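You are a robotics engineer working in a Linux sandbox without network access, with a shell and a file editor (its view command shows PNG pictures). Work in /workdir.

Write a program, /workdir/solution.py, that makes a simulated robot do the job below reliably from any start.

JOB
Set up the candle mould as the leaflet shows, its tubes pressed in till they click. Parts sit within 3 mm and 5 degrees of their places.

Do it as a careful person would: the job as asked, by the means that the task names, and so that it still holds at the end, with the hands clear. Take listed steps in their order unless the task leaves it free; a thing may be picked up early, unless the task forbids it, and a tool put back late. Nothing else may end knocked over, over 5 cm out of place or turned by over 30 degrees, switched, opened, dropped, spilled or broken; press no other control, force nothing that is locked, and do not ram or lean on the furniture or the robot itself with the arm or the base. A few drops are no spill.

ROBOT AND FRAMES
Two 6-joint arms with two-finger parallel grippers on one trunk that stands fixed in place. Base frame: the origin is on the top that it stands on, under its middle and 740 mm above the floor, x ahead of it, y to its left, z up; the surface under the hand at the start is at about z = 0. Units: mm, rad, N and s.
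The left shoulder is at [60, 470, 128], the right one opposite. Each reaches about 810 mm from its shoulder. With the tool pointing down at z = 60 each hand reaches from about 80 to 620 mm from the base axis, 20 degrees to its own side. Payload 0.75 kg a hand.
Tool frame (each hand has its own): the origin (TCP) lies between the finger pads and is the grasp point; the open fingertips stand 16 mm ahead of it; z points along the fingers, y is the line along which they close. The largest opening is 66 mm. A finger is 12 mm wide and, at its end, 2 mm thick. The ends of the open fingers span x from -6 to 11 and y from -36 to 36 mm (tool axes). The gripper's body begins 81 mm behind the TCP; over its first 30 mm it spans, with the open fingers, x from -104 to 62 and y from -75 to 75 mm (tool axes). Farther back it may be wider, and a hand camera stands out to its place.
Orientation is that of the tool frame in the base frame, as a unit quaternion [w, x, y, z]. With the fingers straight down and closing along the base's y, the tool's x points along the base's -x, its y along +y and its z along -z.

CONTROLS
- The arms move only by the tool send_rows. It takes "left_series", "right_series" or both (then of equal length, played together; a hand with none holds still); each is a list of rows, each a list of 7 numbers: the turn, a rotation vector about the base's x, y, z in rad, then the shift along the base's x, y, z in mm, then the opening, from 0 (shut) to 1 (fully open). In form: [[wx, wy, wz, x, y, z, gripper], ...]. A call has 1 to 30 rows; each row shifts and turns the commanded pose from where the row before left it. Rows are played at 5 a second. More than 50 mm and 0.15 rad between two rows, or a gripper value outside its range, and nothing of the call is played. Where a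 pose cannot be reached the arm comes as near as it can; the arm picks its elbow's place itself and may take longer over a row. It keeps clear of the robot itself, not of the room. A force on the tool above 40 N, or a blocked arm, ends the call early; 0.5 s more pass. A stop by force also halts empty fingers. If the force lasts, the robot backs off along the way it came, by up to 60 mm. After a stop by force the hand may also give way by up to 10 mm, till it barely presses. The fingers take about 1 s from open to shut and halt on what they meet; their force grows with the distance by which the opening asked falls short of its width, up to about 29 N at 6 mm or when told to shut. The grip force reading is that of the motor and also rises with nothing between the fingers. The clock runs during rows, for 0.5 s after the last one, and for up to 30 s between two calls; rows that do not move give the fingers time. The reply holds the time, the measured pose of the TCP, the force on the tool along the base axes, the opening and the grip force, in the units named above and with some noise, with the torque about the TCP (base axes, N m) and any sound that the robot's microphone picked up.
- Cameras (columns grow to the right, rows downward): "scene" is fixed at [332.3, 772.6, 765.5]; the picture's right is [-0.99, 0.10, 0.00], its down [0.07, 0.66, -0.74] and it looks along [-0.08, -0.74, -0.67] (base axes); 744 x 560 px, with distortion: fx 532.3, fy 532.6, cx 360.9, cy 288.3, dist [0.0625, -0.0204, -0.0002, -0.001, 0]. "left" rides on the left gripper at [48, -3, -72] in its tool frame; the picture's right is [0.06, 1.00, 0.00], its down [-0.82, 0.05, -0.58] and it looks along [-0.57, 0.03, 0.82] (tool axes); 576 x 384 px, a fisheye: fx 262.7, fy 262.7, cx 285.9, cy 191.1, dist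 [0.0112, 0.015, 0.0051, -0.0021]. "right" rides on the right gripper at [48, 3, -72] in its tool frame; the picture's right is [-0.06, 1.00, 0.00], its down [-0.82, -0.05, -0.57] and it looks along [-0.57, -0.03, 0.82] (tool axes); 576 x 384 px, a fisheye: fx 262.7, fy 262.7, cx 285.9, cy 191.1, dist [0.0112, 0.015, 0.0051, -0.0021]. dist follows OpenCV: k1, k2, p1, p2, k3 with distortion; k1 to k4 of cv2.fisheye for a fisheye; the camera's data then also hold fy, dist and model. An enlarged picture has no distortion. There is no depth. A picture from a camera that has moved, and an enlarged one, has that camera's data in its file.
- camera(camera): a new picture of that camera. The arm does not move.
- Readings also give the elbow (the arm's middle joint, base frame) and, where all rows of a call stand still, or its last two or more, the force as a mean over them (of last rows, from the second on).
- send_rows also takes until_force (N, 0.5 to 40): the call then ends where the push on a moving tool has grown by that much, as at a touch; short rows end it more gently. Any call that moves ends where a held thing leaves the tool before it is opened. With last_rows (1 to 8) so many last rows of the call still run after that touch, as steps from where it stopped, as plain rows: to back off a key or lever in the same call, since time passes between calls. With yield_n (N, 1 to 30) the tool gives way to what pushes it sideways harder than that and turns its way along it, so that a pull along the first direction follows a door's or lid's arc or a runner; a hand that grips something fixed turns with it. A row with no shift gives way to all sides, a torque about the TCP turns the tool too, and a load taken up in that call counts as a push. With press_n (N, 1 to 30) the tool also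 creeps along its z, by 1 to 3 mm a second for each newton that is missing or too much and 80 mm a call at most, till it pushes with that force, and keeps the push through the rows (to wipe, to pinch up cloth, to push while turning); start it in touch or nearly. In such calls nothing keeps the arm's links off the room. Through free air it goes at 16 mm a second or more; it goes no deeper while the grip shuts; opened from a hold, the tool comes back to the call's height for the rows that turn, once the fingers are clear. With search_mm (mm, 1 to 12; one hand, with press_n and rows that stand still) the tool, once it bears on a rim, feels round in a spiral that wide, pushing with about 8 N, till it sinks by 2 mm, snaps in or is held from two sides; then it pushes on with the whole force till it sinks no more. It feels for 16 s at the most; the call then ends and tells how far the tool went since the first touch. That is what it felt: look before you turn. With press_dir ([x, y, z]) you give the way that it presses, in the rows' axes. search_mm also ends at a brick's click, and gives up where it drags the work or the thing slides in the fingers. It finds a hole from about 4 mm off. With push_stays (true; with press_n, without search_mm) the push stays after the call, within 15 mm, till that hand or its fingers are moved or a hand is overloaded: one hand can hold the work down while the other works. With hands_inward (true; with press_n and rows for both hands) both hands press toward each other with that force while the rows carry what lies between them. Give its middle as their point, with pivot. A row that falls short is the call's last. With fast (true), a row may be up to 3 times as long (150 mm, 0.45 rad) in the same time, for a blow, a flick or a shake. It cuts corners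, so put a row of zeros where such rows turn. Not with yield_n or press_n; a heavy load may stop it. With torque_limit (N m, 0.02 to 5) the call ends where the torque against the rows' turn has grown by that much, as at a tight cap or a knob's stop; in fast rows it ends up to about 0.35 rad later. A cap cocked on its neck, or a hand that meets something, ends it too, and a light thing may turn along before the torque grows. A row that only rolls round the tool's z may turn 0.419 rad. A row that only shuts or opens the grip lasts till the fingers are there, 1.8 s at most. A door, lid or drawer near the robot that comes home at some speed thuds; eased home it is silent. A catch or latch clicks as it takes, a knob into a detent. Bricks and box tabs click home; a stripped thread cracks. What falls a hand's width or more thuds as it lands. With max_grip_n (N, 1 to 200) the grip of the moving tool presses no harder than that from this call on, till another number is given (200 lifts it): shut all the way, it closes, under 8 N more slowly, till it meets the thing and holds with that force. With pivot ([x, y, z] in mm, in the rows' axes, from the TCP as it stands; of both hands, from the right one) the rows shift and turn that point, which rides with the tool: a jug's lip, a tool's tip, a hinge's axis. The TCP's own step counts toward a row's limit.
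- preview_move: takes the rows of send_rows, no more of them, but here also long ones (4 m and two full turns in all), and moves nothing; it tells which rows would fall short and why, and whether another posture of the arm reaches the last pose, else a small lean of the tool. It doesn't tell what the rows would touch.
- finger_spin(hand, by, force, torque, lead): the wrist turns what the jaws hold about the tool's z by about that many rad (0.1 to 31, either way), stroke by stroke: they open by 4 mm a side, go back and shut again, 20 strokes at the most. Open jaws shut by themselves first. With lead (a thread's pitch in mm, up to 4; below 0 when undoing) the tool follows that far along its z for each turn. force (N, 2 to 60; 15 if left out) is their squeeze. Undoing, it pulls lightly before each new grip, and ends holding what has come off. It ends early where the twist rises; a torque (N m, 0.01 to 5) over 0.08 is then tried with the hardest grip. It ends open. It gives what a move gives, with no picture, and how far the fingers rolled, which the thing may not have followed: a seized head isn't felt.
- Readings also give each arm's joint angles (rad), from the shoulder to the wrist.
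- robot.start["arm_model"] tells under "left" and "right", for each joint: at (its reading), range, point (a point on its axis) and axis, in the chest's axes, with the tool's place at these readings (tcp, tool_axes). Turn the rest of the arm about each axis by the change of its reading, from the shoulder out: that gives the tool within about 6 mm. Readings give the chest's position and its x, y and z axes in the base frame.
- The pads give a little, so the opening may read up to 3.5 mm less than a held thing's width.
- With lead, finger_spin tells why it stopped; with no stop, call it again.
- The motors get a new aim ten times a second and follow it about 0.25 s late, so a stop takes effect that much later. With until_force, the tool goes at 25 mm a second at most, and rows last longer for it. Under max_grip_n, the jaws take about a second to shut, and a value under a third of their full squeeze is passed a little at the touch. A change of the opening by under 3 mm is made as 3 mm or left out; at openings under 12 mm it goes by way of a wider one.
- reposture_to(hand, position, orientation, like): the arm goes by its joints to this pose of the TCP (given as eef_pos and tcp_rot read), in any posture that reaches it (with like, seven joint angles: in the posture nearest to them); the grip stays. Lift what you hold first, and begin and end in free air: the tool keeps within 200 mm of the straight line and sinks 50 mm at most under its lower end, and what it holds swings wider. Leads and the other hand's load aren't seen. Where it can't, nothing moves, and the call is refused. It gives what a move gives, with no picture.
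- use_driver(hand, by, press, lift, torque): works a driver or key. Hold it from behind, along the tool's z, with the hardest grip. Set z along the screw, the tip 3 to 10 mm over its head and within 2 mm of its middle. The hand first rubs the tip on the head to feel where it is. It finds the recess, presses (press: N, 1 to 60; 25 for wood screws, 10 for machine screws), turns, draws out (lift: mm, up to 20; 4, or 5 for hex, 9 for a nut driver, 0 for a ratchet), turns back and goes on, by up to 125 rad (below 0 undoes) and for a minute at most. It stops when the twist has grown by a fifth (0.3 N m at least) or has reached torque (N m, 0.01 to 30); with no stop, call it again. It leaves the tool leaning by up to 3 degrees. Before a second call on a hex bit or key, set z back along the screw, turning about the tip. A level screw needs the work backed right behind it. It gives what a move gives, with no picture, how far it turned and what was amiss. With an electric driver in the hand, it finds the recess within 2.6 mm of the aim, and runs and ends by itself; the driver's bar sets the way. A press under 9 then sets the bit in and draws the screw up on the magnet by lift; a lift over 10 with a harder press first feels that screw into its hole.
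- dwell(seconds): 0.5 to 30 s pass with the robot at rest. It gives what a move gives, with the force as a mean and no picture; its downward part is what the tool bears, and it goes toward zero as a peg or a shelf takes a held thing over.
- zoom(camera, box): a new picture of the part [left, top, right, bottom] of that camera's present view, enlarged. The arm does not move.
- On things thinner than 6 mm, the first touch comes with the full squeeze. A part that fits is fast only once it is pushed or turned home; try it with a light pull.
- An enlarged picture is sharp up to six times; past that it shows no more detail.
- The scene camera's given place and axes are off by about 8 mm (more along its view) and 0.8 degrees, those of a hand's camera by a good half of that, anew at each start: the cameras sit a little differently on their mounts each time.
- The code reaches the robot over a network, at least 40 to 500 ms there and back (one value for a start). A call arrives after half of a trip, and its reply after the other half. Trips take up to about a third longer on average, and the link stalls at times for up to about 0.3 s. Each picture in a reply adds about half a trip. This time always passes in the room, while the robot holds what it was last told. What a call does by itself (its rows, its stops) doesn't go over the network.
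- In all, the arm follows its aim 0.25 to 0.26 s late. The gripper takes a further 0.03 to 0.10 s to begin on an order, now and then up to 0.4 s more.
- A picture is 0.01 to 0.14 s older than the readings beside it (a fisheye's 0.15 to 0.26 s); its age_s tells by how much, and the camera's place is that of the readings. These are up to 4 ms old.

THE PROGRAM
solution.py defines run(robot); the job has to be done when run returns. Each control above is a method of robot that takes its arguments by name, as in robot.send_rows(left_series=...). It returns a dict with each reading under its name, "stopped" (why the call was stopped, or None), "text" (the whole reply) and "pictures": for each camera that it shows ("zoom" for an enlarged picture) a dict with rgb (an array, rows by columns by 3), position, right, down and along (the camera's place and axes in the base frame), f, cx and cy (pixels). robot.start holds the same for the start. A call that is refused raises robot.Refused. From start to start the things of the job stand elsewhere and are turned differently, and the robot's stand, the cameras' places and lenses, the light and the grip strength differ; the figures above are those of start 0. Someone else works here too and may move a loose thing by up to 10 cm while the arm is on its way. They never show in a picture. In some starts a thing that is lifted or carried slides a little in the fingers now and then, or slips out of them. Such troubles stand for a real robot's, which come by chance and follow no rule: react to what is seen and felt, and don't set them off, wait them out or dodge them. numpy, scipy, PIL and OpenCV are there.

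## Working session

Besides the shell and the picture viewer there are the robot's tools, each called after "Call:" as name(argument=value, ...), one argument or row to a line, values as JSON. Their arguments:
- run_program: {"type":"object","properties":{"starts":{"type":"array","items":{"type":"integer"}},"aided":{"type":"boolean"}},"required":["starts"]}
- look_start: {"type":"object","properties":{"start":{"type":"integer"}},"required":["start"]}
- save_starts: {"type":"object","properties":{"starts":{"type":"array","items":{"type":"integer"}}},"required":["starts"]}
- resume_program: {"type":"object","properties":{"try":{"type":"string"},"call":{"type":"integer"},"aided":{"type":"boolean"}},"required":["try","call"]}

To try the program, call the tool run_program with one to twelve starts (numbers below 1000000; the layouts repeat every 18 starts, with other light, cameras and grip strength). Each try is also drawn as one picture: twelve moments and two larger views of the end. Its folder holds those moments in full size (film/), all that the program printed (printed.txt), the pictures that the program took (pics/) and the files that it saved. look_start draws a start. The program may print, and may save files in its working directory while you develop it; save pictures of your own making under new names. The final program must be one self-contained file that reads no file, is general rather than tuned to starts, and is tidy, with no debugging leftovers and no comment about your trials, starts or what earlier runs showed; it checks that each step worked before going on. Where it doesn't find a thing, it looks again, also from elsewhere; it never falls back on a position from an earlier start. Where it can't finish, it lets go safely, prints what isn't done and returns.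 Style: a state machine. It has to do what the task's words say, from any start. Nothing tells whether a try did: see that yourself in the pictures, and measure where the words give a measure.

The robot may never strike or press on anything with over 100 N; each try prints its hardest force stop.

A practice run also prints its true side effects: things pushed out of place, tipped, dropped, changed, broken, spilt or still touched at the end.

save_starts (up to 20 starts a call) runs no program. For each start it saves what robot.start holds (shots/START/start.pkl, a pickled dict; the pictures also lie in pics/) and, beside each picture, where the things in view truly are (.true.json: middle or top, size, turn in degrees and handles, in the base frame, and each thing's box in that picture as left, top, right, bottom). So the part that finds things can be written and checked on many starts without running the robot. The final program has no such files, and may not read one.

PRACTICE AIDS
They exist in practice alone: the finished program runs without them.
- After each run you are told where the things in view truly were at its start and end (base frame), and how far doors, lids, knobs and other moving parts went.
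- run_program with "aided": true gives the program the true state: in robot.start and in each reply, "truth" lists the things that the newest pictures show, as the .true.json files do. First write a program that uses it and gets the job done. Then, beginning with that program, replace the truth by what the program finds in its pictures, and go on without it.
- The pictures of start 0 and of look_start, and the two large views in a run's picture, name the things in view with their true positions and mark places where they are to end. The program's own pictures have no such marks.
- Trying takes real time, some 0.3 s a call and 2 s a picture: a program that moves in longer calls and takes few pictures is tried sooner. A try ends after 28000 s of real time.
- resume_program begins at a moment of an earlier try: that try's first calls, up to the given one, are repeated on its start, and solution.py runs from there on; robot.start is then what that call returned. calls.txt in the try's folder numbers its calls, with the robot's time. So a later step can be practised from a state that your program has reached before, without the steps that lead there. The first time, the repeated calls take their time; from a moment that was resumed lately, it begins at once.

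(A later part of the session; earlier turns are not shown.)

```bash
cd /workdir; cat src/j_scout.py; cat dev/hooks.py
```

```text
# ------------------------------------------------------------------ looking

WANTED = {"leaflet": 1, "pin block": 1, "pin": 3, "tube block": 1, "pan": 1, "bar": 1, "tube": 3}
# For the left hand, mirrored for the right: the camera's place, its target (None: the base) and
# the bearing of its picture's top. The varied postures are what tells the joints' offsets apart.
SURVEY = (((270, 110, 400), None, -75), ((210, 300, 420), None, -60), ((130, 260, 400), (80, 220, 0), -140),
          ((150, 250, 390), None, 120), ((330, 450, 400), (320, 440, 0), 50),
          ((440, 240, 400), (470, 200, 0), 15), ((400, 170, 400), None, 0))


def ways_to_lie(thing):
    """The poses that look alike from afar: turned over, or slid along its length."""
    if thing.kind in ROUND and abs(thing.T[2, 2]) > 0.9:
        up = flat_pose(*thing.middle[:2], 0)
        return [thing.T] if thing.kind == "pin" else [up, up @ pose(Z * TUBE_LENGTH, spin(0, np.pi))]
    centre = apply(thing.T, thing.shape.bounds()[0])
    frame = flat_pose(*centre[:2], yaw_of(thing.T[:3, 2 if thing.kind in ROUND else 0]))
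    offsets = range(-30, 31, 15) if thing.kind in ROUND else range(-60, 61, 15)
    return [frame @ pose(X * offset) @ rest for offset in offsets for rest in RESTS[thing.kind]]


def surround(shape, T, margin):
    points = apply(T, shape.points[::3])
    return np.vstack([points + margin * way for way in (X, -X, Y, -Y)])


class Scout:
    """Finds the things and measures their poses with the hands' cameras."""

    def __init__(self, rig, room):
        self.rig, self.room, self.calibration = rig, room, Calibration(rig.arms)

    def park(self, arm):
        home = arm.solve(pose((330, arm.side * 450, 330), spin(1, np.pi - 0.5)))
        if np.abs(arm.q - home).max() > 0.15:
            self.room.go(arm, home)

    def take_turn(self, arm):
        self.park(self.rig.other(arm))

    def tour(self, arm):
        """Pictures of this arm's side of the table, taken from above everything."""
        self.take_turn(arm)
        self.rig.set_gap(arm, FULL_GAP)
        mirror, calibration = np.array([1, arm.side, 1]), self.calibration
        for eye, target, bearing in SURVEY:
            centre = calibration.base.T[:3, 3] if calibration.base else (230, 0, 0)
            q = self.room.viewpoints(arm, eye * mirror, centre if target is None else target * mirror, TALLEST)
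            if len(q):
                tops = -(arm.chain(q)[0] @ arm.mount)[:, :3, 1]
                self.room.go(arm, q[np.argmax(tops @ (rot(Z * bearing * DEG) @ X * mirror))], TALLEST)
                yield self.rig.view(arm)

    def calibrate(self, view):
        arm, calibration = view.arm, self.calibration
        if not calibration.knows_mount(arm):
            tips = np.array(list(itertools.product(both(18), both(48), (16, -22))))
            calibration.see_fingers(self.rig.view(arm, apply(arm.tool, tips)))
        if not calibration.sightings:
            found = Chart([place_view(view)], reach=400).matches("base", 1, 0.6)
            calibration.base = Thing("base", found[0][1]) if found else None
        base = calibration.base
        if base and len(Outline(place_view(view), base.shape, base.T, [view.fingers]).points) > 350:
            calibration.see_base(self.rig.view(arm, surround(base.shape, base.T, 40)))

    def first_survey(self):
        views = []
        for arm in self.rig.arms:
            for view in self.tour(arm):
                views.append(view)
                self.calibrate(view)
        if min(map(self.calibration.count, self.rig.arms)) < 2:
            return False
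        self.room.things = [self.calibration.base]
        chart = Chart([place_view(view) for view in views])
        self.room.table = chart.table_outline()
        find_things(chart, self.room, {**WANTED, "tube": 0})
        del chart
        self.calibration.see_landmarks(views, self.room)
        self.find([place_view(view) for view in views])
        return True

    def missing(self):
        return {kind: count - len(self.room.all(kind)) for kind, count in WANTED.items()}

    def find(self, views, middle=(270, 0), reach=630):
        if max(self.missing().values()) > 0:
            find_things(Chart(views, middle, reach), self.room, self.missing())

    def refresh(self, view):
        """Forget the loose things that are not where they were, and find them anew in the view."""
        for thing in list(self.room.things):
            if thing.slot is None and thing.kind in MARKS and thing is not view.arm.holding:
                if agreement([view], thing, self.room.fixed + self.room.scenery(thing), "table") > 0.6:
                    self.room.things.remove(thing)
        self.find([view], view.eye, 420)

    def face(self, point, distance=250.0, slant=0.0, without=(), times=3):
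        """Bring a camera to look down at a point, from a new place each time; gives its arm."""
        options = []
        for arm in self.rig.arms:
            inward = unit((arm.shoulder - point) * (1, 1, 0))
            for far, back, aside in itertools.product((1, 1.3), (0, 0.3, 0.6), (0, -0.4, 0.4)):
                eye = point + far * distance * unit(Z + back * inward + aside * np.cross(Z, inward))
                hidden = any(shape.blocks(apply(inv(T), [point]), apply(inv(T), eye))[0]
                             for shape, T in self.room.fixed + self.room.scenery(*without))
                cost = 5 * (far + abs(np.hypot(back, aside) - slant)) + 20 * hidden
                cost += np.linalg.norm(point - arm.shoulder) / 60
                options += [(cost + ease(q), arm, q, eye)
                            for q in self.room.viewpoints(arm, eye, point, SAFE_HEIGHT)[::2]]
        for _ in range(times):
            if options:
                _, arm, q, eye = min(options, key=lambda o: o[0] + np.abs(o[2] - o[1].q).sum())
                self.take_turn(arm)
                self.rig.set_gap(arm, FULL_GAP)
                self.room.go(arm, q)
                yield arm
                options = [option for option in options if np.linalg.norm(option[3] - eye) > 100]

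    def search_views(self, near):
        """Pictures of the place where something was lost, then of its surroundings, then of the whole table."""
        for way in (0 * X, X, Y, -X, -Y) if near is not None else ():
            for arm in self.face(near + 150 * way, distance=320, times=1):
                yield self.rig.view(arm)
        for arm in self.rig.arms:
            yield from self.tour(arm)

    def hunt(self, kind, views, tried):
        """Find a fallen part that doesn't lie flat: by its colour in these views, then by its edges in closer ones."""
        guesses = slanted_guesses(Chart(views, views[-1].eye, 350), self.room, kind, tried)
        if guesses:
            point = Thing(kind, guesses[0]).middle
            tried.append(point)
            views = [self.rig.view(arm, point + 140 * np.array([X, Y, -X, -Y])) for arm in self.face(point, slant=0.6)]
            fit = best_slant(views, self.room, kind, slanted_guesses(Chart(views, point, 100), self.room, kind))
            if fit.good(0.55, 150):
                self.room.things.append(Thing(kind, fit.T, sure=True))

    def fit(self, view, thing, T, ways, tries=4):
        parts = self.room.all("tube") + self.room.all("base") if thing.kind == "stand" else [thing]
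        others = [view.fingers, *self.room.scenery(*parts, view.arm.holding)]
        other = self.rig.other(view.arm)
        if other.holding:
            others.append((finger_shape(other.gap), other.tool))
        if view.arm.holding not in (None, thing):
            others.append((view.arm.holding.shape, view.tool @ view.arm.in_hand))
        return fit_shape([(view, others)], thing.shape, T, ways, tries)

    def examine(self, thing):
        """Look closely at a loose thing to learn which way round it lies."""
        for arm in self.face(thing.middle, without=[thing], times=2):
            view = self.rig.view(arm, surround(thing.shape, thing.T, 24))
            best = max((self.fit(view, thing, T, table_ways(T, Thing(thing.kind, T).middle, 3.5, 4, 2))
                        for T in ways_to_lie(thing)), key=lambda fit: fit.evidence)
            if best.good(0.6):
                thing.T, thing.sure = best.T, True
                break
        return thing.sure

    def fit_near(self, view, thing, T, shift, turn, height, lean):
        middle = Thing(thing.kind, T).middle
        ways = [table_ways(T, middle, shift, turn, height), turns(T, middle, X * lean * DEG, Y * lean * DEG)]
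        return self.fit(view, thing, T, np.vstack(ways), 7)

    def measure(self, view, thing, T, tilt=0.4):
        """The pose near T of a thing close to the hand, as that hand's camera sees it, or None."""
        for doubt in ((2.5, 1.5, 2.5, tilt), (6, 5, 4, 3 * tilt)):
            fit = self.fit_near(view, thing, T, *doubt)
            if fit.good(0.6):
                return fit.T
        return None

    def fit_held(self, arm, view, in_hand, play):
        T, (x, y, z) = view.tool @ in_hand, view.tool[:3, :3].T
        ways = np.vstack([slides(x * 2.5 * play, z * 2 * play, y * 0.5),
                          turns(T, apply(view.tool, PADS), y * 2.5 * play * DEG, z * 1.5 * DEG, x * DEG)])
        return fit_shape([(view, [view.fingers])], arm.holding.shape, T, ways)

    def measure_held(self, arm, view):
        """Update the pose of the held part in the hand, if it is near the one expected."""
        fit = self.fit_held(arm, view, arm.in_hand, 1)
        if not fit.good(0.8):
            fit = max(fit, self.fit_held(arm, view, arm.in_hand, 2.5), key=lambda f: f.merit)
        if fit.good(0.68):
            arm.in_hand = inv(view.tool) @ fit.T
        return fit.good(0.68)

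    def find_held(self, arm):
        """Look for the held part in all the ways that it may have swung and slid between the fingers."""
        shape = arm.holding.shape
        view = self.rig.view(arm, surround(shape, arm.carried, 12))
        if arm.holding.kind not in ROUND:   # its holes make it look much the same when it is off by one of them
            merits = {slot: self.fit_held(arm, view, arm.in_hand @ pose(X * slot), 1).merit for slot in SLOTS}
            if max(merits.values()) > max(merits[0] + 0.02, 0.55):
                arm.in_hand = arm.in_hand @ pose(X * max(merits, key=merits.get))
        if self.measure_held(arm, view):
            return True
        swings = pose(PADS, spin(1, np.arange(-180, 180, 10) * DEG)) @ pose(-PADS) @ arm.in_hand
        slid = {"tube": (0, -18, 25, 50), "pin": (0,)}.get(arm.holding.kind, (-25, 0, 25))
        along = Z if arm.holding.kind in ROUND else X
        guesses = [swing @ pose(along * slide) for swing in swings for slide in slid]
        view = self.rig.view(arm, np.vstack([apply(arm.tool @ T, shape.points[::9]) for T in guesses]))
        guesses.sort(key=lambda T: -rough_match(view, shape, view.tool @ T, [view.fingers]))
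        best = max((self.fit_held(arm, view, T, 2.5) for T in guesses[:24]), key=lambda fit: fit.evidence)
        if best.good(0.6):
            arm.in_hand = inv(view.tool) @ best.T
        return self.measure_held(arm, self.rig.view(arm, surround(shape, arm.carried, 12)))


# ---- development hooks (not part of the final program)
import sys,os,pickle,time,traceback
sys.path.insert(0,'/workdir/dev')
from rec import Rec
np.set_printoptions(precision=2,suppress=True,linewidth=170)
LOG=open('out.txt','w'); REC=[None]
def ncall(): return len(REC[0].log)-1
def log(*a): print(f'[{ncall()}]',*a,file=LOG,flush=True)
def dd(t): return np.r_[t[:3]/DEG,t[3:]].round(1)
def _draw(view,shape,T,others):
    im=view.rgb[:,:,::-1].copy(); o=Outline(view,shape,T,others)
    if len(o.pixels):
        w,g=view.edges_across(o.pixels,o.normals,4); hit=((np.abs(w)<1.5)&(g>0.3)).any(1)
        for p,h in zip(o.pixels,hit): cv2.circle(im,(int(p[0]*8+.5),int(p[1]*8+.5)),7,(0,255,0) if h else (255,0,255),-1,cv2.LINE_AA,3)
    return im
_fit=fit_shape; NF=[0]
def fit_shape(views,shape,T0,ways,tries=4):
    f=_fit(views,shape,T0,ways,tries); who=sys._getframe(1).f_code.co_name
    if who not in('see_landmark','sharpened','see_base','see_fingers','best_slant') and not(who=='fit_held' and sys._getframe(2).f_code.co_name=='<genexpr>'):
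        if who in('fit','fit_held'): who=sys._getframe(2).f_code.co_name
        if who=='fit_near': who=sys._getframe(3).f_code.co_name
        name=[k for k,s in SHAPES.items() if s is shape]; NF[0]+=1; os.makedirs('fits',exist_ok=True); v,others=views[0]
        log(f'   fit{NF[0]}',who,name[0] if name else '?',f'{f.score:.2f} n{f.count} m{f.merit:.2f}',dd(twist_between(T0,f.T)))
        cv2.imwrite(f'fits/{NF[0]}.jpg',_draw(v,shape,f.T,others))
        pickle.dump(dict(call=ncall(),kind=name[0] if name else None,T0=T0,T=f.T,ways=ways,cam=v.T,tool=v.tool,gap=v.gap,who=who,lens={k:x for k,x in v.lens.items() if k!='rgb'},
            others=[([k for k,s in SHAPES.items() if s is sh] or ['fingers'])[0:1]+[T] for sh,T in others]),open(f'fits/{NF[0]}.pkl','wb'))
    return f
_settle=Rig.settle
def settle(self,arm,goal,point,*a,**k):
    n=ncall(); e0=np.linalg.norm(apply(arm.tool,point)-apply(goal,point)); _settle(self,arm,goal,point,*a,**k)
    log(f'   settle {e0:.1f} ->',(apply(arm.tool,point)-apply(goal,point)).round(1),(twist_between(goal,arm.tool)[:3]/DEG).round(1),ncall()-n)
Rig.settle=settle
def last(): return [r for n,k,r in REC[0].log if 'clock' in r][-1]
def save_state(job,name,state):
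    job.state_name=state
    r=job.rig.robot; job.rig.robot=None; c=job.scout.calibration; keep=c.sightings,c.bearings; c.sightings,c.bearings=[],[]
    job.ncall=ncall()+getattr(job,'call0',0); open(f'state_{name}.pkl','wb').write(_dumps(job)); job.rig.robot=r; c.sightings,c.bearings=keep
import io
class _P(pickle.Pickler):
    def persistent_id(s,o): return o.__name__ if isinstance(o,type) and globals().get(o.__name__) is o and o.__module__==__name__ else None
class _U(pickle.Unpickler):
    def persistent_load(s,n): return globals()[n]
def _dumps(o):
    import copyreg
    class P(_P):
        def reducer_override(s,x):
            if type(x).__module__==__name__ and not isinstance(x,type) and hasattr(x,'__dict__'): return (copyreg._reconstructor,(type(x),object,None),x.__dict__)
            return NotImplemented
    b=io.BytesIO(); P(b).dump(o); return b.getvalue()
def load_state(path,robot):
    job=_U(open(path,'rb')).load(); job.rig.robot=robot; job.call0=job.ncall
    job.room.fixed=Room(job.rig).fixed; job.room.__dict__.setdefault('mirages',[])
    for k,v in dict(unproven=[]).items(): job.__dict__.setdefault(k,v)
    return job
def resumed(robot):
    return load_state(open('/workdir/tmp/resume_'+os.getcwd().split('start')[-1]).read().strip(),robot) if robot.start['clock']>1 else None
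def print(*a,file=None,**k):
    import builtins
    builtins.print(*a,file=file,**k) if file else (builtins.print(*a),log('PRINT',*a))
def _wrap_state(name):
    f=getattr(Job,name)
    def g(self):
        if name in('choose',) and self.room.things: save_state(self,f'{ncall()+getattr(self,"call0",0)}',name)
        p=self.plan
        log('>>',name,f'{last()["clock"]:.0f}s c{self.rig.clicked}',(p.arm.name,p.thing.kind,p.thing.middle.round(),p.slot,round(p.cost,1),p.gap) if name=='take' else '')
        if name in('set_in','take','release','press','carry','recover','search','put_down','press_down','check'): save_state(self,f'{ncall()+getattr(self,"call0",0)}',name)
        try: r=f(self)
        except (Failed,Stopped): raise
        except Exception: log(traceback.format_exc()); raise
        if name in('survey','search'): log([(t.kind,*t.middle[:2].round().astype(int).tolist()) for t in self.room.things if t.slot is None])
        return r
    g.__name__=name; setattr(Job,name,g)
for _n in [n for n,f in vars(Job).items() if callable(f) and f.__code__.co_argcount==1 and n not in('due','__init__','unpressed','seated','press_is_due')]: _wrap_state(_n)
def _rep(arm,tag,goal=None):
    r=last(); log('  ',tag,dd(twist_between(goal,arm.carried)) if goal is not None else '',r.get(arm.name+'_mean force') or r[arm.name+'_wrist_force'],arm.gap,r[arm.name+'_grip_force'],[l for l in r['text'].split('\n') if 'heard' in l])
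_push=Rig.push
def push(self,arm,goal,force,point,*a,**k):
    _push(self,arm,goal,force,point,*a,**k); _rep(arm,f'push {np.linalg.norm(force):.0f} {dd(twist_between(goal,arm.tool))}')
Rig.push=push
_lower=Hands.lower
def lower(self,arm,goal):
    _rep(arm,'lined',goal); r=_lower(self,arm,goal); _rep(arm,f'lowered {r}',goal); return r
Hands.lower=lower
_inspect=Hands.inspect
def inspect(self,arm,thing):
    r=_inspect(self,arm,thing)
    log('   inspect',r[0],thing.kind,'' if r[1] is None else dd(twist_between(thing.T,r[1]))); return r
Hands.inspect=inspect
def run(robot):
    R=REC[0]=Rec(robot); t0=time.time(); c0=time.process_time()
    try:
        J=resumed(R) or Job(R)
        J.run(getattr(J,getattr(J,'state_name','survey')))
    except Exception: log(traceback.format_exc())
    finally: R.save(); log('END real',round(time.time()-t0),'cpu',round(time.process_time()-c0),'MB',__import__('resource').getrusage(0).ru_maxrss//1024)
_call=Rig.call
def call(self,control,**k):
    r=_call(self,control,**k); h=[l for l in r['text'].split('\n') if 'heard' in l]
    if h: log('   HEARD',h,sys._getframe(1).f_code.co_name,[sys._getframe(i).f_code.co_name for i in range(2,7)])
    return r
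Rig.call=call
_slant=best_slant
def best_slant(views,room,kind,guesses):
    f=_slant(views,room,kind,guesses); log('   SLANT',kind,len(views),len(guesses),f'{f.score:.2f} n{f.count}',None if f.T is None else (Thing(kind,f.T).middle.round(),f.T[:3,2].round(2)))
    return f
```

```bash
cd /workdir; cat src/i_plan.py
```

```text
# ------------------------------------------------------------------ choosing grasps

SEATS = {"tube": SOCKET_FLOOR, "pan": SOCKET_FLOOR + FLANGE_TOP, "bar": SOCKET_FLOOR + FLANGE_TOP + SADDLE_FLOOR}
SEATS["pin"] = SEATS["bar"] + BAR_HEIGHT - PIN_SHAFT
ENTRIES = {"tube": SOCKET_RIM - SOCKET_FLOOR, "pan": TUBE_LENGTH - FLANGE_TOP,     # how deep each goes in
           "bar": SADDLE_TOP - SADDLE_FLOOR, "pin": PIN_SHAFT}
WIDTHS = {"tube": 25.9, "pan": 52.9, "bar": 16.1, "pin": 15.6}
LIFTS = {"tube": 40, "pan": 40, "bar": 40, "pin": PIN_BLOCK_TOP + 10}
HOVER = 45.0
DETOUR = 200.0      # the cost of having to lay a part down and take it anew
PADS, TIPS = np.array([3, 0, 5.5]), np.array([3.4, 0, 15.5])    # in the tool's axes


@dataclass
class Grasp:
    tool: np.ndarray    # the tool's pose in the part's axes
    cost: float


def side_grasp(height, dip, depth, cost):
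    """Across a round part; with the part upright, the tool dips below level and has its camera on top."""
    turn = spin(1, (90 + dip) * DEG) @ spin(2, np.pi)
    return Grasp(pose(Z * height, turn) @ pose(Z * depth - TIPS), cost)


def top_grasp(along, height, lean, cost):
    """Across a long part from above; leaning raises the camera."""
    tip = (along, 0, height + 5 * abs(np.sin(lean * DEG)))
    return Grasp(pose(tip, spin(1, (180 + lean) * DEG)) @ pose(-TIPS), cost)


AWKWARD = 12.0      # the cost of a grasp that is used only where no better one has room
GRASPS = {
    "tube": [side_grasp(height, dip, 10, abs(height - 84) / 12 + abs(dip - 27) / 7)
             for height in (60, 72, 84, 93) for dip in (5, 13, 20, 27, 35, 43)]
    + [side_grasp(height, dip, 10, AWKWARD + abs(height - 60) / 20)
       for height in (20, 45, 90) for dip in (-30, -12, 10, 35, 55)],
    "pin": [side_grasp(PIN_LENGTH - 9, dip, depth, cost + 6.5 - depth) for depth in (6.5, 4)
            for dip, cost in ((-40, AWKWARD), (-15, AWKWARD), (0, 6), (10, 3), (20, 1), (30, 0), (40, 1.5), (50, 10))],
    "pan": [top_grasp(along, 3.5, lean, abs(along) / 12 + abs(lean - 10) / 10 + AWKWARD * (abs(along) > 50))
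            for along in (-65, -40, -20, 0, 20, 40, 65) for lean in (-25, -10, 0, 10, 20, 30)],
    "bar": [top_grasp(along, 4.0, lean, abs(along) / 12 + abs(lean - 10) / 10 + AWKWARD * (abs(along) > 50))
            for along in (-72, -50, -25, 0, 25, 50, 72) for lean in (-25, -10, 0, 10, 20, 30)]}
for long_part in ("pan", "bar"):     # one that has tumbled is taken off its middle, which is left to the other hand
    GRASPS[long_part] += [Grasp(inv(rest) @ top_grasp(along, 4.0, lean, 0).tool, AWKWARD + abs(abs(along) - 42) / 5)
                          for rest in RESTS[long_part][1:] for along in (-70, -42, -15, 15, 42, 70)
                          for lean in (-20, 0, 20)]
SHAFT_WIDTH = 3.8   # a fallen pin whose head is hemmed in is taken by its shaft
SHAFT_GRASPS = [side_grasp(height, dip, 3, AWKWARD + abs(height - 85) / 12 + abs(dip) / 15)
                for height in (20, 42, 65, 85, 105, 120) for dip in (-45, -25, 0, 25, 45)]
RIM_GAP = 20.5      # fingers that are open this wide straddle the bar and bear on a tube's rim


def alike(kind):
    """The turns that leave a part looking the same."""
    return pose(turn=spin(2, np.arange(0, 360, 15 if kind in ROUND else 180) * DEG))


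def release_gap(kind):
    return min(WIDTHS[kind] + 14, FULL_GAP)


def backed(tool, distance):
    return tool @ pose(-Z * distance)


def ease(q):
    """Grows as a posture nears the ends of the joints' ranges."""
    spare = np.minimum(q - JOINT_LOW, JOINT_HIGH - q)
    return (np.maximum(1 - spare / np.array([0.3, 0.2, 0.35, 0.2, 0.2, 0.2]), 0) ** 2).sum(-1) * 5


def crowding(room):
    """Grows as the room around the hand shrinks."""
    return np.where(room > 1.5, 40 / (np.clip(room, 1.5, 30) + 1), np.inf)


@dataclass
class Plan:
    cost: float
    arm: Arm
    thing: Thing
    grasp: np.ndarray       # the tool's pose in the thing's axes as it lies
    gap: float              # the opening with which the fingers come
    width: float            # of what they close on
    goal: np.ndarray = None  # the pose that the thing is to get
    slot: float = None


class Planner:
    def __init__(self, room):
        self.room = room

    def seat(self, kind, slot):
        return self.room.one("base").T @ pose((slot, 0, SEATS[kind]))

    def track_costs(self, arm, tracks, gap, slack=0.0, **things):
        """For runs of tool poses (..., step, 4, 4): how good each is; infinite if the arm can't follow it."""
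        q = arm.solve(tracks)
        smooth = np.abs(np.diff(q, axis=-2)).max((-1, -2)) < 0.9
        q[~smooth] = np.nan
        room = self.room.clearance(arm, q, gap, other_arm=False, **things).min(-1)
        return np.where(smooth, crowding(room + slack) + ease(np.nan_to_num(q)).max(-1), np.inf)

    def taking(self, arm, thing, grasps, width, floor=0.0, slack=0.0):
        """For each grasp that has room, the best plan to take the thing with it."""
        tools = np.array([alike(thing.kind) @ grasp.tool for grasp in grasps])
        at = thing.T @ tools
        lift = LIFTS[thing.kind]
        tracks = np.stack([backed(at, HOVER), backed(at, HOVER / 2), at, shifted(at, Z * lift / 2),
                           shifted(at, Z * lift)], -3)
        gaps = np.unique(np.minimum(width + np.array([7, 12, 20]), FULL_GAP))
        costs = np.array([self.track_costs(arm, tracks, gap, slack, handled=thing, floor=floor) + 40 / (gap - width)
                          for gap in gaps])
        costs += 12 * np.abs(at[..., 2, 1])
        best = [np.unravel_index(costs[:, g].argmin(), costs[:, g].shape) for g in range(len(grasps))]
        return [Plan(costs[k, g, turn] + grasps[g].cost, arm, thing, tools[g, turn], gaps[k], width)
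                for g, (k, turn) in enumerate(best) if np.isfinite(costs[k, g, turn])]

    def setting(self, arm, thing, grasps, goals, depth):
        """For each tool pose on a part: the least cost of setting it down at a goal, and the pose for that."""
        goals = (np.reshape(goals, (-1, 1, 4, 4)) @ alike(thing.kind)).reshape(-1, 4, 4)
        at = goals @ np.array(grasps)[:, None]
        tracks = np.stack([shifted(at, Z * (depth + 20)), shifted(at, Z * depth / 2), at,
                           backed(at, HOVER / 2), backed(at, HOVER)], -3)
        costs = self.track_costs(arm, tracks, release_gap(thing.kind), gone=thing)
        return costs.min(1), goals[costs.argmin(1)]

    def finished(self, plans, slots):
        """These ways to hold one part in one hand, each with every slot that it can be set into."""
        found = []
        for slot in slots if plans else ():
            arm, thing = plans[0].arm, plans[0].thing
            seat = self.seat(thing.kind, slot)
            if self.room.is_free(thing, seat):
                costs, goals = self.setting(arm, thing, [p.grasp for p in plans], seat, ENTRIES[thing.kind])
                found += [replace(plan, cost=plan.cost + cost, goal=goal, slot=slot)
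                          for plan, cost, goal in zip(plans, costs, goals) if np.isfinite(cost)]
        return found

    def plans(self, thing, slots):
        """Ways to take the thing and set it into one of the slots; at a high cost, to take it only."""
        found = []
        for arm in self.room.rig.arms:
            takes = self.taking(arm, thing, GRASPS[thing.kind], WIDTHS[thing.kind])
            found += self.finished(takes, slots)
            if thing.kind == "pin" and not thing.upright:
                takes += self.taking(arm, thing, SHAFT_GRASPS, SHAFT_WIDTH, floor=-2.5)
            found += [replace(plan, cost=plan.cost + DETOUR) for plan in takes]
        return found

    def last_resorts(self, thing):
        """Ways to take a hemmed-in thing: at finer angles, less deeply and, if need be, brushing its neighbours."""
        turns = pose(turn=spin(2, np.array([-5, 0, 5] if thing.kind in ROUND else [0]) * DEG))
        variants = [[Grasp(backed(turn @ grasp.tool, back), grasp.cost + back) for grasp in GRASPS[thing.kind]]
                    for turn in turns for back in ((0,) if thing.kind == "pin" else (0, 4))]
        for slack in (0, 2, 4):
            plans = [plan for arm in self.room.rig.arms for grasps in variants
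                     for plan in self.taking(arm, thing, grasps, WIDTHS[thing.kind], slack=slack)]
            if plans:
                break
        return plans

    def hindrance(self, tube, slots):
        """The least cost of taking a loose tube when others have been set into these slots."""
        standing = [Thing("tube", self.seat("tube", slot), slot) for slot in slots]
        self.room.things += standing
        handy = [grasp for grasp in GRASPS["tube"] if grasp.cost < AWKWARD]
        costs = [plan.cost for arm in self.room.rig.arms for plan in self.taking(arm, tube, handy, WIDTHS["tube"])]
        del self.room.things[-len(standing):]
        return min([DETOUR, *costs])

    def look_ahead(self, plans, things, slots):
        """Add to each plan how much it gets in the way of taking the other tubes."""
        for tube in things if len(slots) > 1 and things[0].kind == "tube" else ():
            if np.linalg.norm(tube.middle - self.room.one("base").middle) < 240:
                at_worst = self.hindrance(tube, slots)
                next_up = {slot: self.hindrance(tube, [slot]) for slot in slots}
                for plan in plans:
                    plan.cost += (plan.thing is not tube) * (at_worst + next_up.get(plan.slot, 0)) / 2

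    def pressing(self, tube):
        """The best way to bring the fingertips onto a tube's rim, going by the pan if that is on."""
        guide = next((pan for pan in self.room.all("pan") if pan.slot is not None), tube)
        along, _, height = apply(inv(guide.T) @ tube.T, Z * TUBE_LENGTH)
        rim = pose((min(SLOTS, key=lambda slot: abs(slot - along)), 0, height))
        plans = []
        for arm, lean in itertools.product(self.room.rig.arms, (0, -8, 8, -15, 15)):
            tools = rim @ alike(guide.kind) @ top_grasp(0, 0, lean, 0).tool
            tracks = np.stack([backed(guide.T @ tools, far) for far in (2 * HOVER, HOVER, 8)], -3)
            costs = self.track_costs(arm, tracks, RIM_GAP + 9, handled=guide) + abs(lean)
            costs += np.abs(np.nan_to_num(arm.solve(tracks[:, -1])) - arm.q).sum(1)
            plans.append(Plan(costs.min(), arm, guide, tools[costs.argmin()], RIM_GAP + 9, RIM_GAP))
        return min(plans, key=lambda plan: plan.cost)

    def handing_over(self, giver, slots):
        """A posture in which to hold the part out, and the other hand's plan for it; None if there is none."""
        thing, taker = giver.holding, self.room.rig.other(giver)
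        gap = release_gap(thing.kind)
        plans = [Plan(grasp.cost, taker, thing, grasp.tool, gap, WIDTHS[thing.kind]) for grasp in GRASPS[thing.kind]]
        plans = [replace(plan, grasp=turn @ plan.grasp)
                 for plan in self.finished(plans, slots[:1]) for turn in alike(thing.kind)[::1 + (thing.kind in ROUND)]]
        own, other = hand_balls(gap), hand_balls(gap + 10)
        for plan in plans:
            tools = giver.in_hand @ np.array([plan.grasp, backed(plan.grasp, HOVER)])
            between = ball_gaps(apply(tools, own[:, :3]), own[:, 3], other[:, :3], other[:, 3]).min()
            plan.cost += 3 * crowding(between - 6)
        plans = sorted((plan for plan in plans if np.isfinite(plan.cost)), key=lambda plan: plan.cost)
        places = self.room.random.uniform((220, -160, 240), (420, 160, 380), (4000, 3))
        poses = pose(places, Rotation.random(len(places), random_state=self.room.random).as_matrix())
        poses = poses[self.room.clearance(giver, giver.solve(poses @ inv(giver.in_hand)), load=giver.load,
                                          floor=SAFE_HEIGHT, other_arm=False) > 20]
        held_out, options = giver.solve(poses @ inv(giver.in_hand)), []
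        for plan in plans[:16]:
            tracks = np.stack([backed(poses @ plan.grasp, far) for far in (2 * HOVER, HOVER, 0)], -3)
            costs = self.track_costs(taker, tracks, gap, gone=thing, floor=SAFE_HEIGHT) + ease(held_out)
            costs += plan.cost + 6 * tracks[:, 0, 2, 2] + 6 * np.abs(poses[:, 2, 0])
            for k in np.argsort(costs)[:8]:
                (centres, radii), theirs = giver.balls(held_out[k]), taker.balls(taker.solve(tracks[k]), gap)
                if np.isfinite(costs[k]) and ball_gaps(centres[-14:], radii[-14:], *theirs).min() > 30:
                    options.append((costs[k], held_out[k], plan))
        return min(options, key=lambda option: option[0])[1:] if options else None

    def resting_place(self, arm, slots):
        """A free place on the table for the held part, if possible one from which it can be set in."""
        thing = arm.holding
        spots = np.array([(x, arm.side * y, 10) for x in range(150, 460, 30) for y in range(-90, 460, 30)], float)
        free = np.min([shape.distance(apply(inv(T), spots)) for shape, T in
                       self.room.fixed + self.room.scenery(thing)], 0)
        merit = np.minimum(free, 150) - 0.15 * np.linalg.norm(spots - (320, arm.side * 200, 10), axis=1)
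        options = []
        for spot, rest in itertools.product(spots[np.argsort(-merit)[:12:3]], RESTS[thing.kind]):
            goals = [flat_pose(*spot[:2], yaw) @ rest for yaw in np.arange(0, 360, 30) * DEG]
            for goal in [goal for goal in goals if self.room.is_free(thing, goal, 12)]:
                (cost,), (goal,) = self.setting(arm, thing, [inv(arm.in_hand)], goal, 20)
                options.append((cost, goal))
        options = sorted((option for option in options if np.isfinite(option[0])), key=lambda option: option[0])
        for _, goal in options[:16:2]:
            thing.T = goal
            if any(plan.slot is not None for plan in self.plans(thing, slots)):
                return goal
        return options[0][1] if options else None

    def place_below(self, arm):
        """The held part's pose when it has been lowered as far as there is room."""
        drops = np.outer(np.arange(0, 600, 3), -Z)
        room = self.room.clearance(arm, arm.solve(shifted(arm.tool, drops), False), load=arm.load)
        return shifted(arm.carried, drops[np.argmax(room < min(room[0], 0) - 2)])
```

```bash
cd /workdir; cat src/d_view.py; ls runs/043_start208 runs/042_start199; cat runs/043_start208/printed.txt | tail -20
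```

```text
# ------------------------------------------------------------------ pictures

def lens_project(lens, points):
    """Pixels of points that are given in the camera's axes."""
    x, y, z = np.moveaxis(np.asarray(points, float), -1, 0)
    if lens.get("model") == "fisheye":
        r = np.hypot(x, y) + 1e-9
        t = np.arctan2(r, z)
        scale = t * np.polyval(np.r_[lens["dist"][::-1], 1], t * t) / r
    else:
        scale = 1 / np.maximum(z, 1e-3)
        if "dist" in lens:
            r2 = np.minimum((x * x + y * y) * scale ** 2, 1.5)
            scale = scale * (1 + r2 * (lens["dist"][0] + r2 * lens["dist"][1]))
    return np.stack([lens["f"] * x * scale + lens["cx"],
                     lens.get("fy", lens["f"]) * y * scale + lens["cy"]], -1)


def lens_rays(lens, pixels):
    """Unit vectors, in a hand camera's axes, toward what the pixels show."""
    flat = (pixels - (lens["cx"], lens["cy"])) / lens["f"]
    if lens.get("model") != "fisheye":
        return unit(np.c_[flat, np.ones(len(flat))])
    t = np.linspace(0, 1.5, 60)
    t = np.interp(np.linalg.norm(flat, axis=1), t * np.polyval(np.r_[lens["dist"][::-1], 1], t * t), t)
    return np.c_[unit(flat) * np.sin(t)[:, None], np.cos(t)]


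def camera_pose(picture):
    u, _, v = np.linalg.svd(np.array([picture[k] for k in ("right", "down", "along")], float).T)
    return pose(picture["position"], u @ v)


def sample(image, pixels, border=0):
    pixels = np.asarray(pixels, np.float32)
    if not pixels.size:
        return np.zeros(pixels.shape[:-1] + image.shape[2:], image.dtype)
    grid = pixels if pixels.ndim == 3 else pixels.reshape(1, -1, 2)
    out = cv2.remap(image, grid, None, cv2.INTER_LINEAR, borderValue=border)
    return out.reshape(pixels.shape[:-1] + image.shape[2:])


class View:
    """A picture, the best guess at its camera's pose, and the edges in it."""
    BINS = 8

    def __init__(self, picture, T=None):
        self.lens, self.rgb = picture, np.ascontiguousarray(picture["rgb"])
        self.T = camera_pose(picture) if T is None else T
        self._tensor = self._chamfer = self.free = self.colours = None

    def lighten(self):
        """Drop the large maps of edges, which are worked out on demand."""
        self._tensor = self._chamfer = None

    @property
    def eye(self):
        return self.T[:3, 3]

    def project(self, points):
        return lens_project(self.lens, apply(inv(self.T), points))

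    def shows(self, points):
        uv = self.project(points)
        inside = ((uv > 3) & (uv < np.array(self.rgb.shape[1::-1]) - 4)).all(-1)
        return inside & ((np.asarray(points) - self.eye) @ self.T[:3, 2] > 5)

    @property
    def tensor(self):
        """Colour gradients as (xx, xy, yy), in units of the weakest step that counts as an edge."""
        if self._tensor is None:
            image = np.sqrt(cv2.GaussianBlur(self.rgb.astype(np.float32), (0, 0), 1.0) + 12)
            grey = image.mean(2, keepdims=True)
            image = grey + 2.2 * cv2.GaussianBlur(image - grey, (0, 0), 0.7)
            gx, gy = (cv2.Sobel(image, -1, *d, ksize=3) / 8 for d in ((1, 0), (0, 1)))
            tensor = np.dstack([(a * b).sum(2) for a, b in ((gx, gx), (gx, gy), (gy, gy))])
            grain = np.median(tensor[..., 0] + tensor[..., 2])
            self._tensor = tensor / max(3.5 * grain, 0.045 ** 2)
        return self._tensor

    @property
    def chamfer(self):
        """For each direction, how far every pixel is from an edge that faces that way."""
        if self._chamfer is None:
            xx, xy, yy = np.moveaxis(self.tensor, 2, 0)
            facing = np.arctan2(2 * xy, xx - yy) / 2
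            strength = 100 * np.sqrt(np.minimum(xx + yy, 9e4))
            gx, gy = ((strength * f(facing)).astype(np.int16) for f in (np.cos, np.sin))
            edges = cv2.Canny(gx, gy, 110, 220, L2gradient=True) > 0
            maps = []
            for k in range(self.BINS):
                near = np.abs(wrap(2 * (facing - k * np.pi / self.BINS))) < 1.8 * np.pi / self.BINS
                maps.append(cv2.distanceTransform((~(edges & near)).astype(np.uint8), cv2.DIST_L2, 3))
            self._chamfer = np.array(maps)
        return self._chamfer

    def edges_across(self, pixels, normals, reach, keep=5):
        """The offsets and weights of the clearest edges on each pixel's normal."""
        offsets = np.arange(-reach - 1, reach + 2)
        along = normals[:, ::-1] * (1, -1)
        line = pixels[:, None] + offsets[:, None] * normals[:, None]
        tensor = sum(sample(self.tensor, line + k * along[:, None]) for k in (-1.5, 0, 1.5)) / 3

        def power(n):
            return (tensor * np.c_[n[:, 0] ** 2, 2 * n[:, 0] * n[:, 1], n[:, 1] ** 2][:, None]).sum(2)

        profile = np.sqrt(np.maximum(power(normals) - 2 * power(along), 0))
        a, b, c = profile[:, :-2], profile[:, 1:-1], profile[:, 2:]
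        peak = np.where((b > a) & (b >= c) & (b > 0.7), b, 0)
        where = offsets[1:-1] + np.clip((a - c) / np.minimum(2 * (a - 2 * b + c), -1e-6), -0.5, 0.5)
        best = np.argsort(-peak, 1)[:, :keep]
        peak, where = np.take_along_axis(peak, best, 1), np.take_along_axis(where, best, 1)
        return where, peak / (peak + 2.0)


# ------------------------------------------------------------------ fitting a shape to edges

@dataclass
class Fit:
    T: np.ndarray
    score: float = 0.0      # the share of the visible outline that lies on edges
    count: int = 0          # outline points in view
    merit: float = -np.inf
    cov: np.ndarray = None  # of the twist

    @property
    def evidence(self):
        """Grows with the edges that it explains, and shrinks with those that it claims in vain."""
        return self.count * max(self.merit - 0.2, -1)

    def good(self, score=0.6, count=40):
        return self.score >= score and self.count >= count


class Outline:
    """The visible edge points of a shape in one view, and how they move with its pose."""

    def __init__(self, view, shape, T, others=()):
        points, tangents = shape.outline(apply(inv(T), view.eye))
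        keep = view.shows(apply(T, points))
        points, tangents = points[keep], tangents[keep] @ T[:3, :3].T
        points = apply(T, points)
        for other, place in ((shape, T), *others):
            back = inv(place)
            keep = ~other.blocks(apply(back, points), apply(back, view.eye))
            points, tangents = points[keep], tangents[keep]
        keep = np.abs((unit(points - view.eye) * tangents).sum(1)) < 0.995
        self.view, self.points, tangents = view, points[keep], tangents[keep]
        self.pixels = view.project(self.points)
        self.normals = unit(view.project(self.points + 0.1 * tangents) - self.pixels)[:, ::-1] * (1, -1)
        arms = self.points - T[:3, 3]
        moves = [np.cross(axis, arms) for axis in (X, Y, Z)] + [X, Y, Z]
        steps = [1e-4] * 3 + [1e-2] * 3
        self.motion = np.stack([(view.project(self.points + move * h) - self.pixels) / h
                                for move, h in zip(moves, steps)], -1)
        self.across = np.einsum("ni,nik->nk", self.normals, self.motion)


def search_starts(outline, ways, wanted):
    """Try a grid over the ways that the pose may be off; give the best distinct matches."""
    pick = np.linspace(0, len(outline.pixels) - 1, min(len(outline.pixels), 160)).astype(int)
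    motion = outline.motion[pick] @ ways.T
    _, spread, axes = np.linalg.svd(motion.reshape(-1, len(ways)), full_matrices=False)
    spread = spread / np.sqrt(len(pick))
    step = 3.0
    while np.prod(2 * np.round(2.6 * spread / step) + 1) > 16000:
        step *= 1.12
    halves = np.round(2.6 * spread / step).astype(int)
    grid = np.stack(np.meshgrid(*[np.arange(-n, n + 1) for n in halves], indexing="ij"), -1)
    grid = grid.reshape(-1, len(spread))
    guesses = (grid * step / np.maximum(spread, 1e-6)) @ axes
    keep = (guesses ** 2).sum(1) < 3.3 ** 2
    grid, guesses = grid[keep], guesses[keep]
    chamfer = outline.view.chamfer
    uv = (np.float32(guesses) @ np.float32(motion).reshape(-1, len(ways)).T).reshape(len(guesses), -1, 2)
    uv += outline.pixels[pick] + 0.5
    uv = np.clip(uv, 0, np.float32(chamfer.shape[:0:-1]) - 1, out=uv).astype(np.int16)
    facing = np.round(yaw_of(outline.normals[pick].T) / np.pi * View.BINS).astype(int) % View.BINS
    near = np.maximum(1 - chamfer[facing, uv[..., 1], uv[..., 0]] / (1.3 * step + 1), 0)
    merit = near.mean(1) - 0.004 * (guesses ** 2).sum(1)
    starts = []
    while len(starts) < wanted and merit.max() > 0.1:
        best = merit.argmax()
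        starts.append(guesses[best])
        merit[np.abs(grid - grid[best]).max(1) <= 1] = 0
    return starts, step


def rough_match(view, shape, T, others, blur=14.0):
    """How much nearer the outline lies to edges of its direction than to those across it."""
    outline = Outline(view, shape, T, others)
    u, v = (outline.pixels + 0.5).astype(int).T
    facing = np.round(yaw_of(outline.normals.T) / np.pi * View.BINS).astype(int)
    along, across = (np.exp(-view.chamfer[k % View.BINS, v, u] / blur) for k in (facing, facing + View.BINS // 2))
    return (along - 0.5 * across).sum() / (len(u) + 60)


def refine(views, shape, T0, ways, z, blur):
    """Pull the outline onto the edges. views: pairs of a view and what else stands in it."""
    for blur in (blur, max(1.6, blur / 2), 1.1, 0.9):
        T = twisted(T0, z @ ways)
        outlines = [Outline(view, shape, T, others) for view, others in views]
        outlines = [o for o in outlines if len(o.pixels)]
        if sum(len(o.pixels) for o in outlines) < 12:
            return Fit(T)
        found = [o.view.edges_across(o.pixels, o.normals, int(2.5 * blur + 3)) for o in outlines]
        where, weight = (np.vstack(part) for part in zip(*found))
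        J = np.vstack([o.across for o in outlines]) @ ways.T
        step = np.zeros(len(ways))
        for width in np.geomspace(blur, max(0.9, blur / 2), 5):
            off = where - (J @ step)[:, None]
            belief = weight * np.exp(-off ** 2 / (2 * width ** 2))
            share = belief / (belief.sum(1, keepdims=True) + 0.12)
            trust = 0.35 / width ** 2
            info = J.T @ (J * (trust * share.sum(1))[:, None]) + np.eye(len(ways))
            step += np.linalg.solve(info, trust * J.T @ (share * off).sum(1) - z - step)
        z = z + step
    off = np.abs(where - (J @ step)[:, None])
    hits = ((off < 1.5) & (weight > 0.3)).any(1)
    merit = (weight * np.exp(-off ** 2 / 3)).max(1).sum() / (len(hits) + 25) - 0.003 * z @ z
    return Fit(twisted(T0, z @ ways), hits.mean(), len(hits), merit, ways.T @ np.linalg.inv(info) @ ways)


def fit_shape(views, shape, T0, ways, tries=4):
    """The pose near T0 at which the shape's outline best matches the views."""
    outline = max((Outline(view, shape, T0, others) for view, others in views),
                  key=lambda o: len(o.pixels))
    if len(outline.pixels) < 12:
        return Fit(T0)
    starts, step = search_starts(outline, ways, tries)
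    fits = [refine(views, shape, T0, ways, z, max(2.5, 0.9 * step)) for z in starts]
    return max(fits, key=lambda fit: fit.merit, default=Fit(T0))
runs/042_start199:
calls.txt
film
film.png
fits
log.pkl
out.txt
pics
printed.txt
solution.py
state_100.pkl
state_103.pkl
state_112.pkl
state_116.pkl
state_119.pkl
state_125.pkl
state_126.pkl
state_129.pkl
state_131.pkl
state_144.pkl
state_145.pkl
state_150.pkl
state_153.pkl
state_166.pkl
state_169.pkl
state_180.pkl
state_183.pkl
state_186.pkl
state_189.pkl
state_203.pkl
state_206.pkl
state_217.pkl
state_220.pkl
state_222.pkl
state_236.pkl
state_239.pkl
state_250.pkl
state_253.pkl
state_268.pkl
state_272.pkl
state_291.pkl
state_294.pkl
state_313.pkl
state_316.pkl
state_333.pkl
state_336.pkl
state_349.pkl
state_351.pkl
state_370.pkl
state_373.pkl
state_380.pkl
state_41.pkl
state_49.pkl
state_65.pkl
state_68.pkl
state_77.pkl
state_81.pkl
state_84.pkl

runs/043_start208:
calls.txt
film
film.png
pics
printed.txt
solution.py
The candle mould is set up.
```

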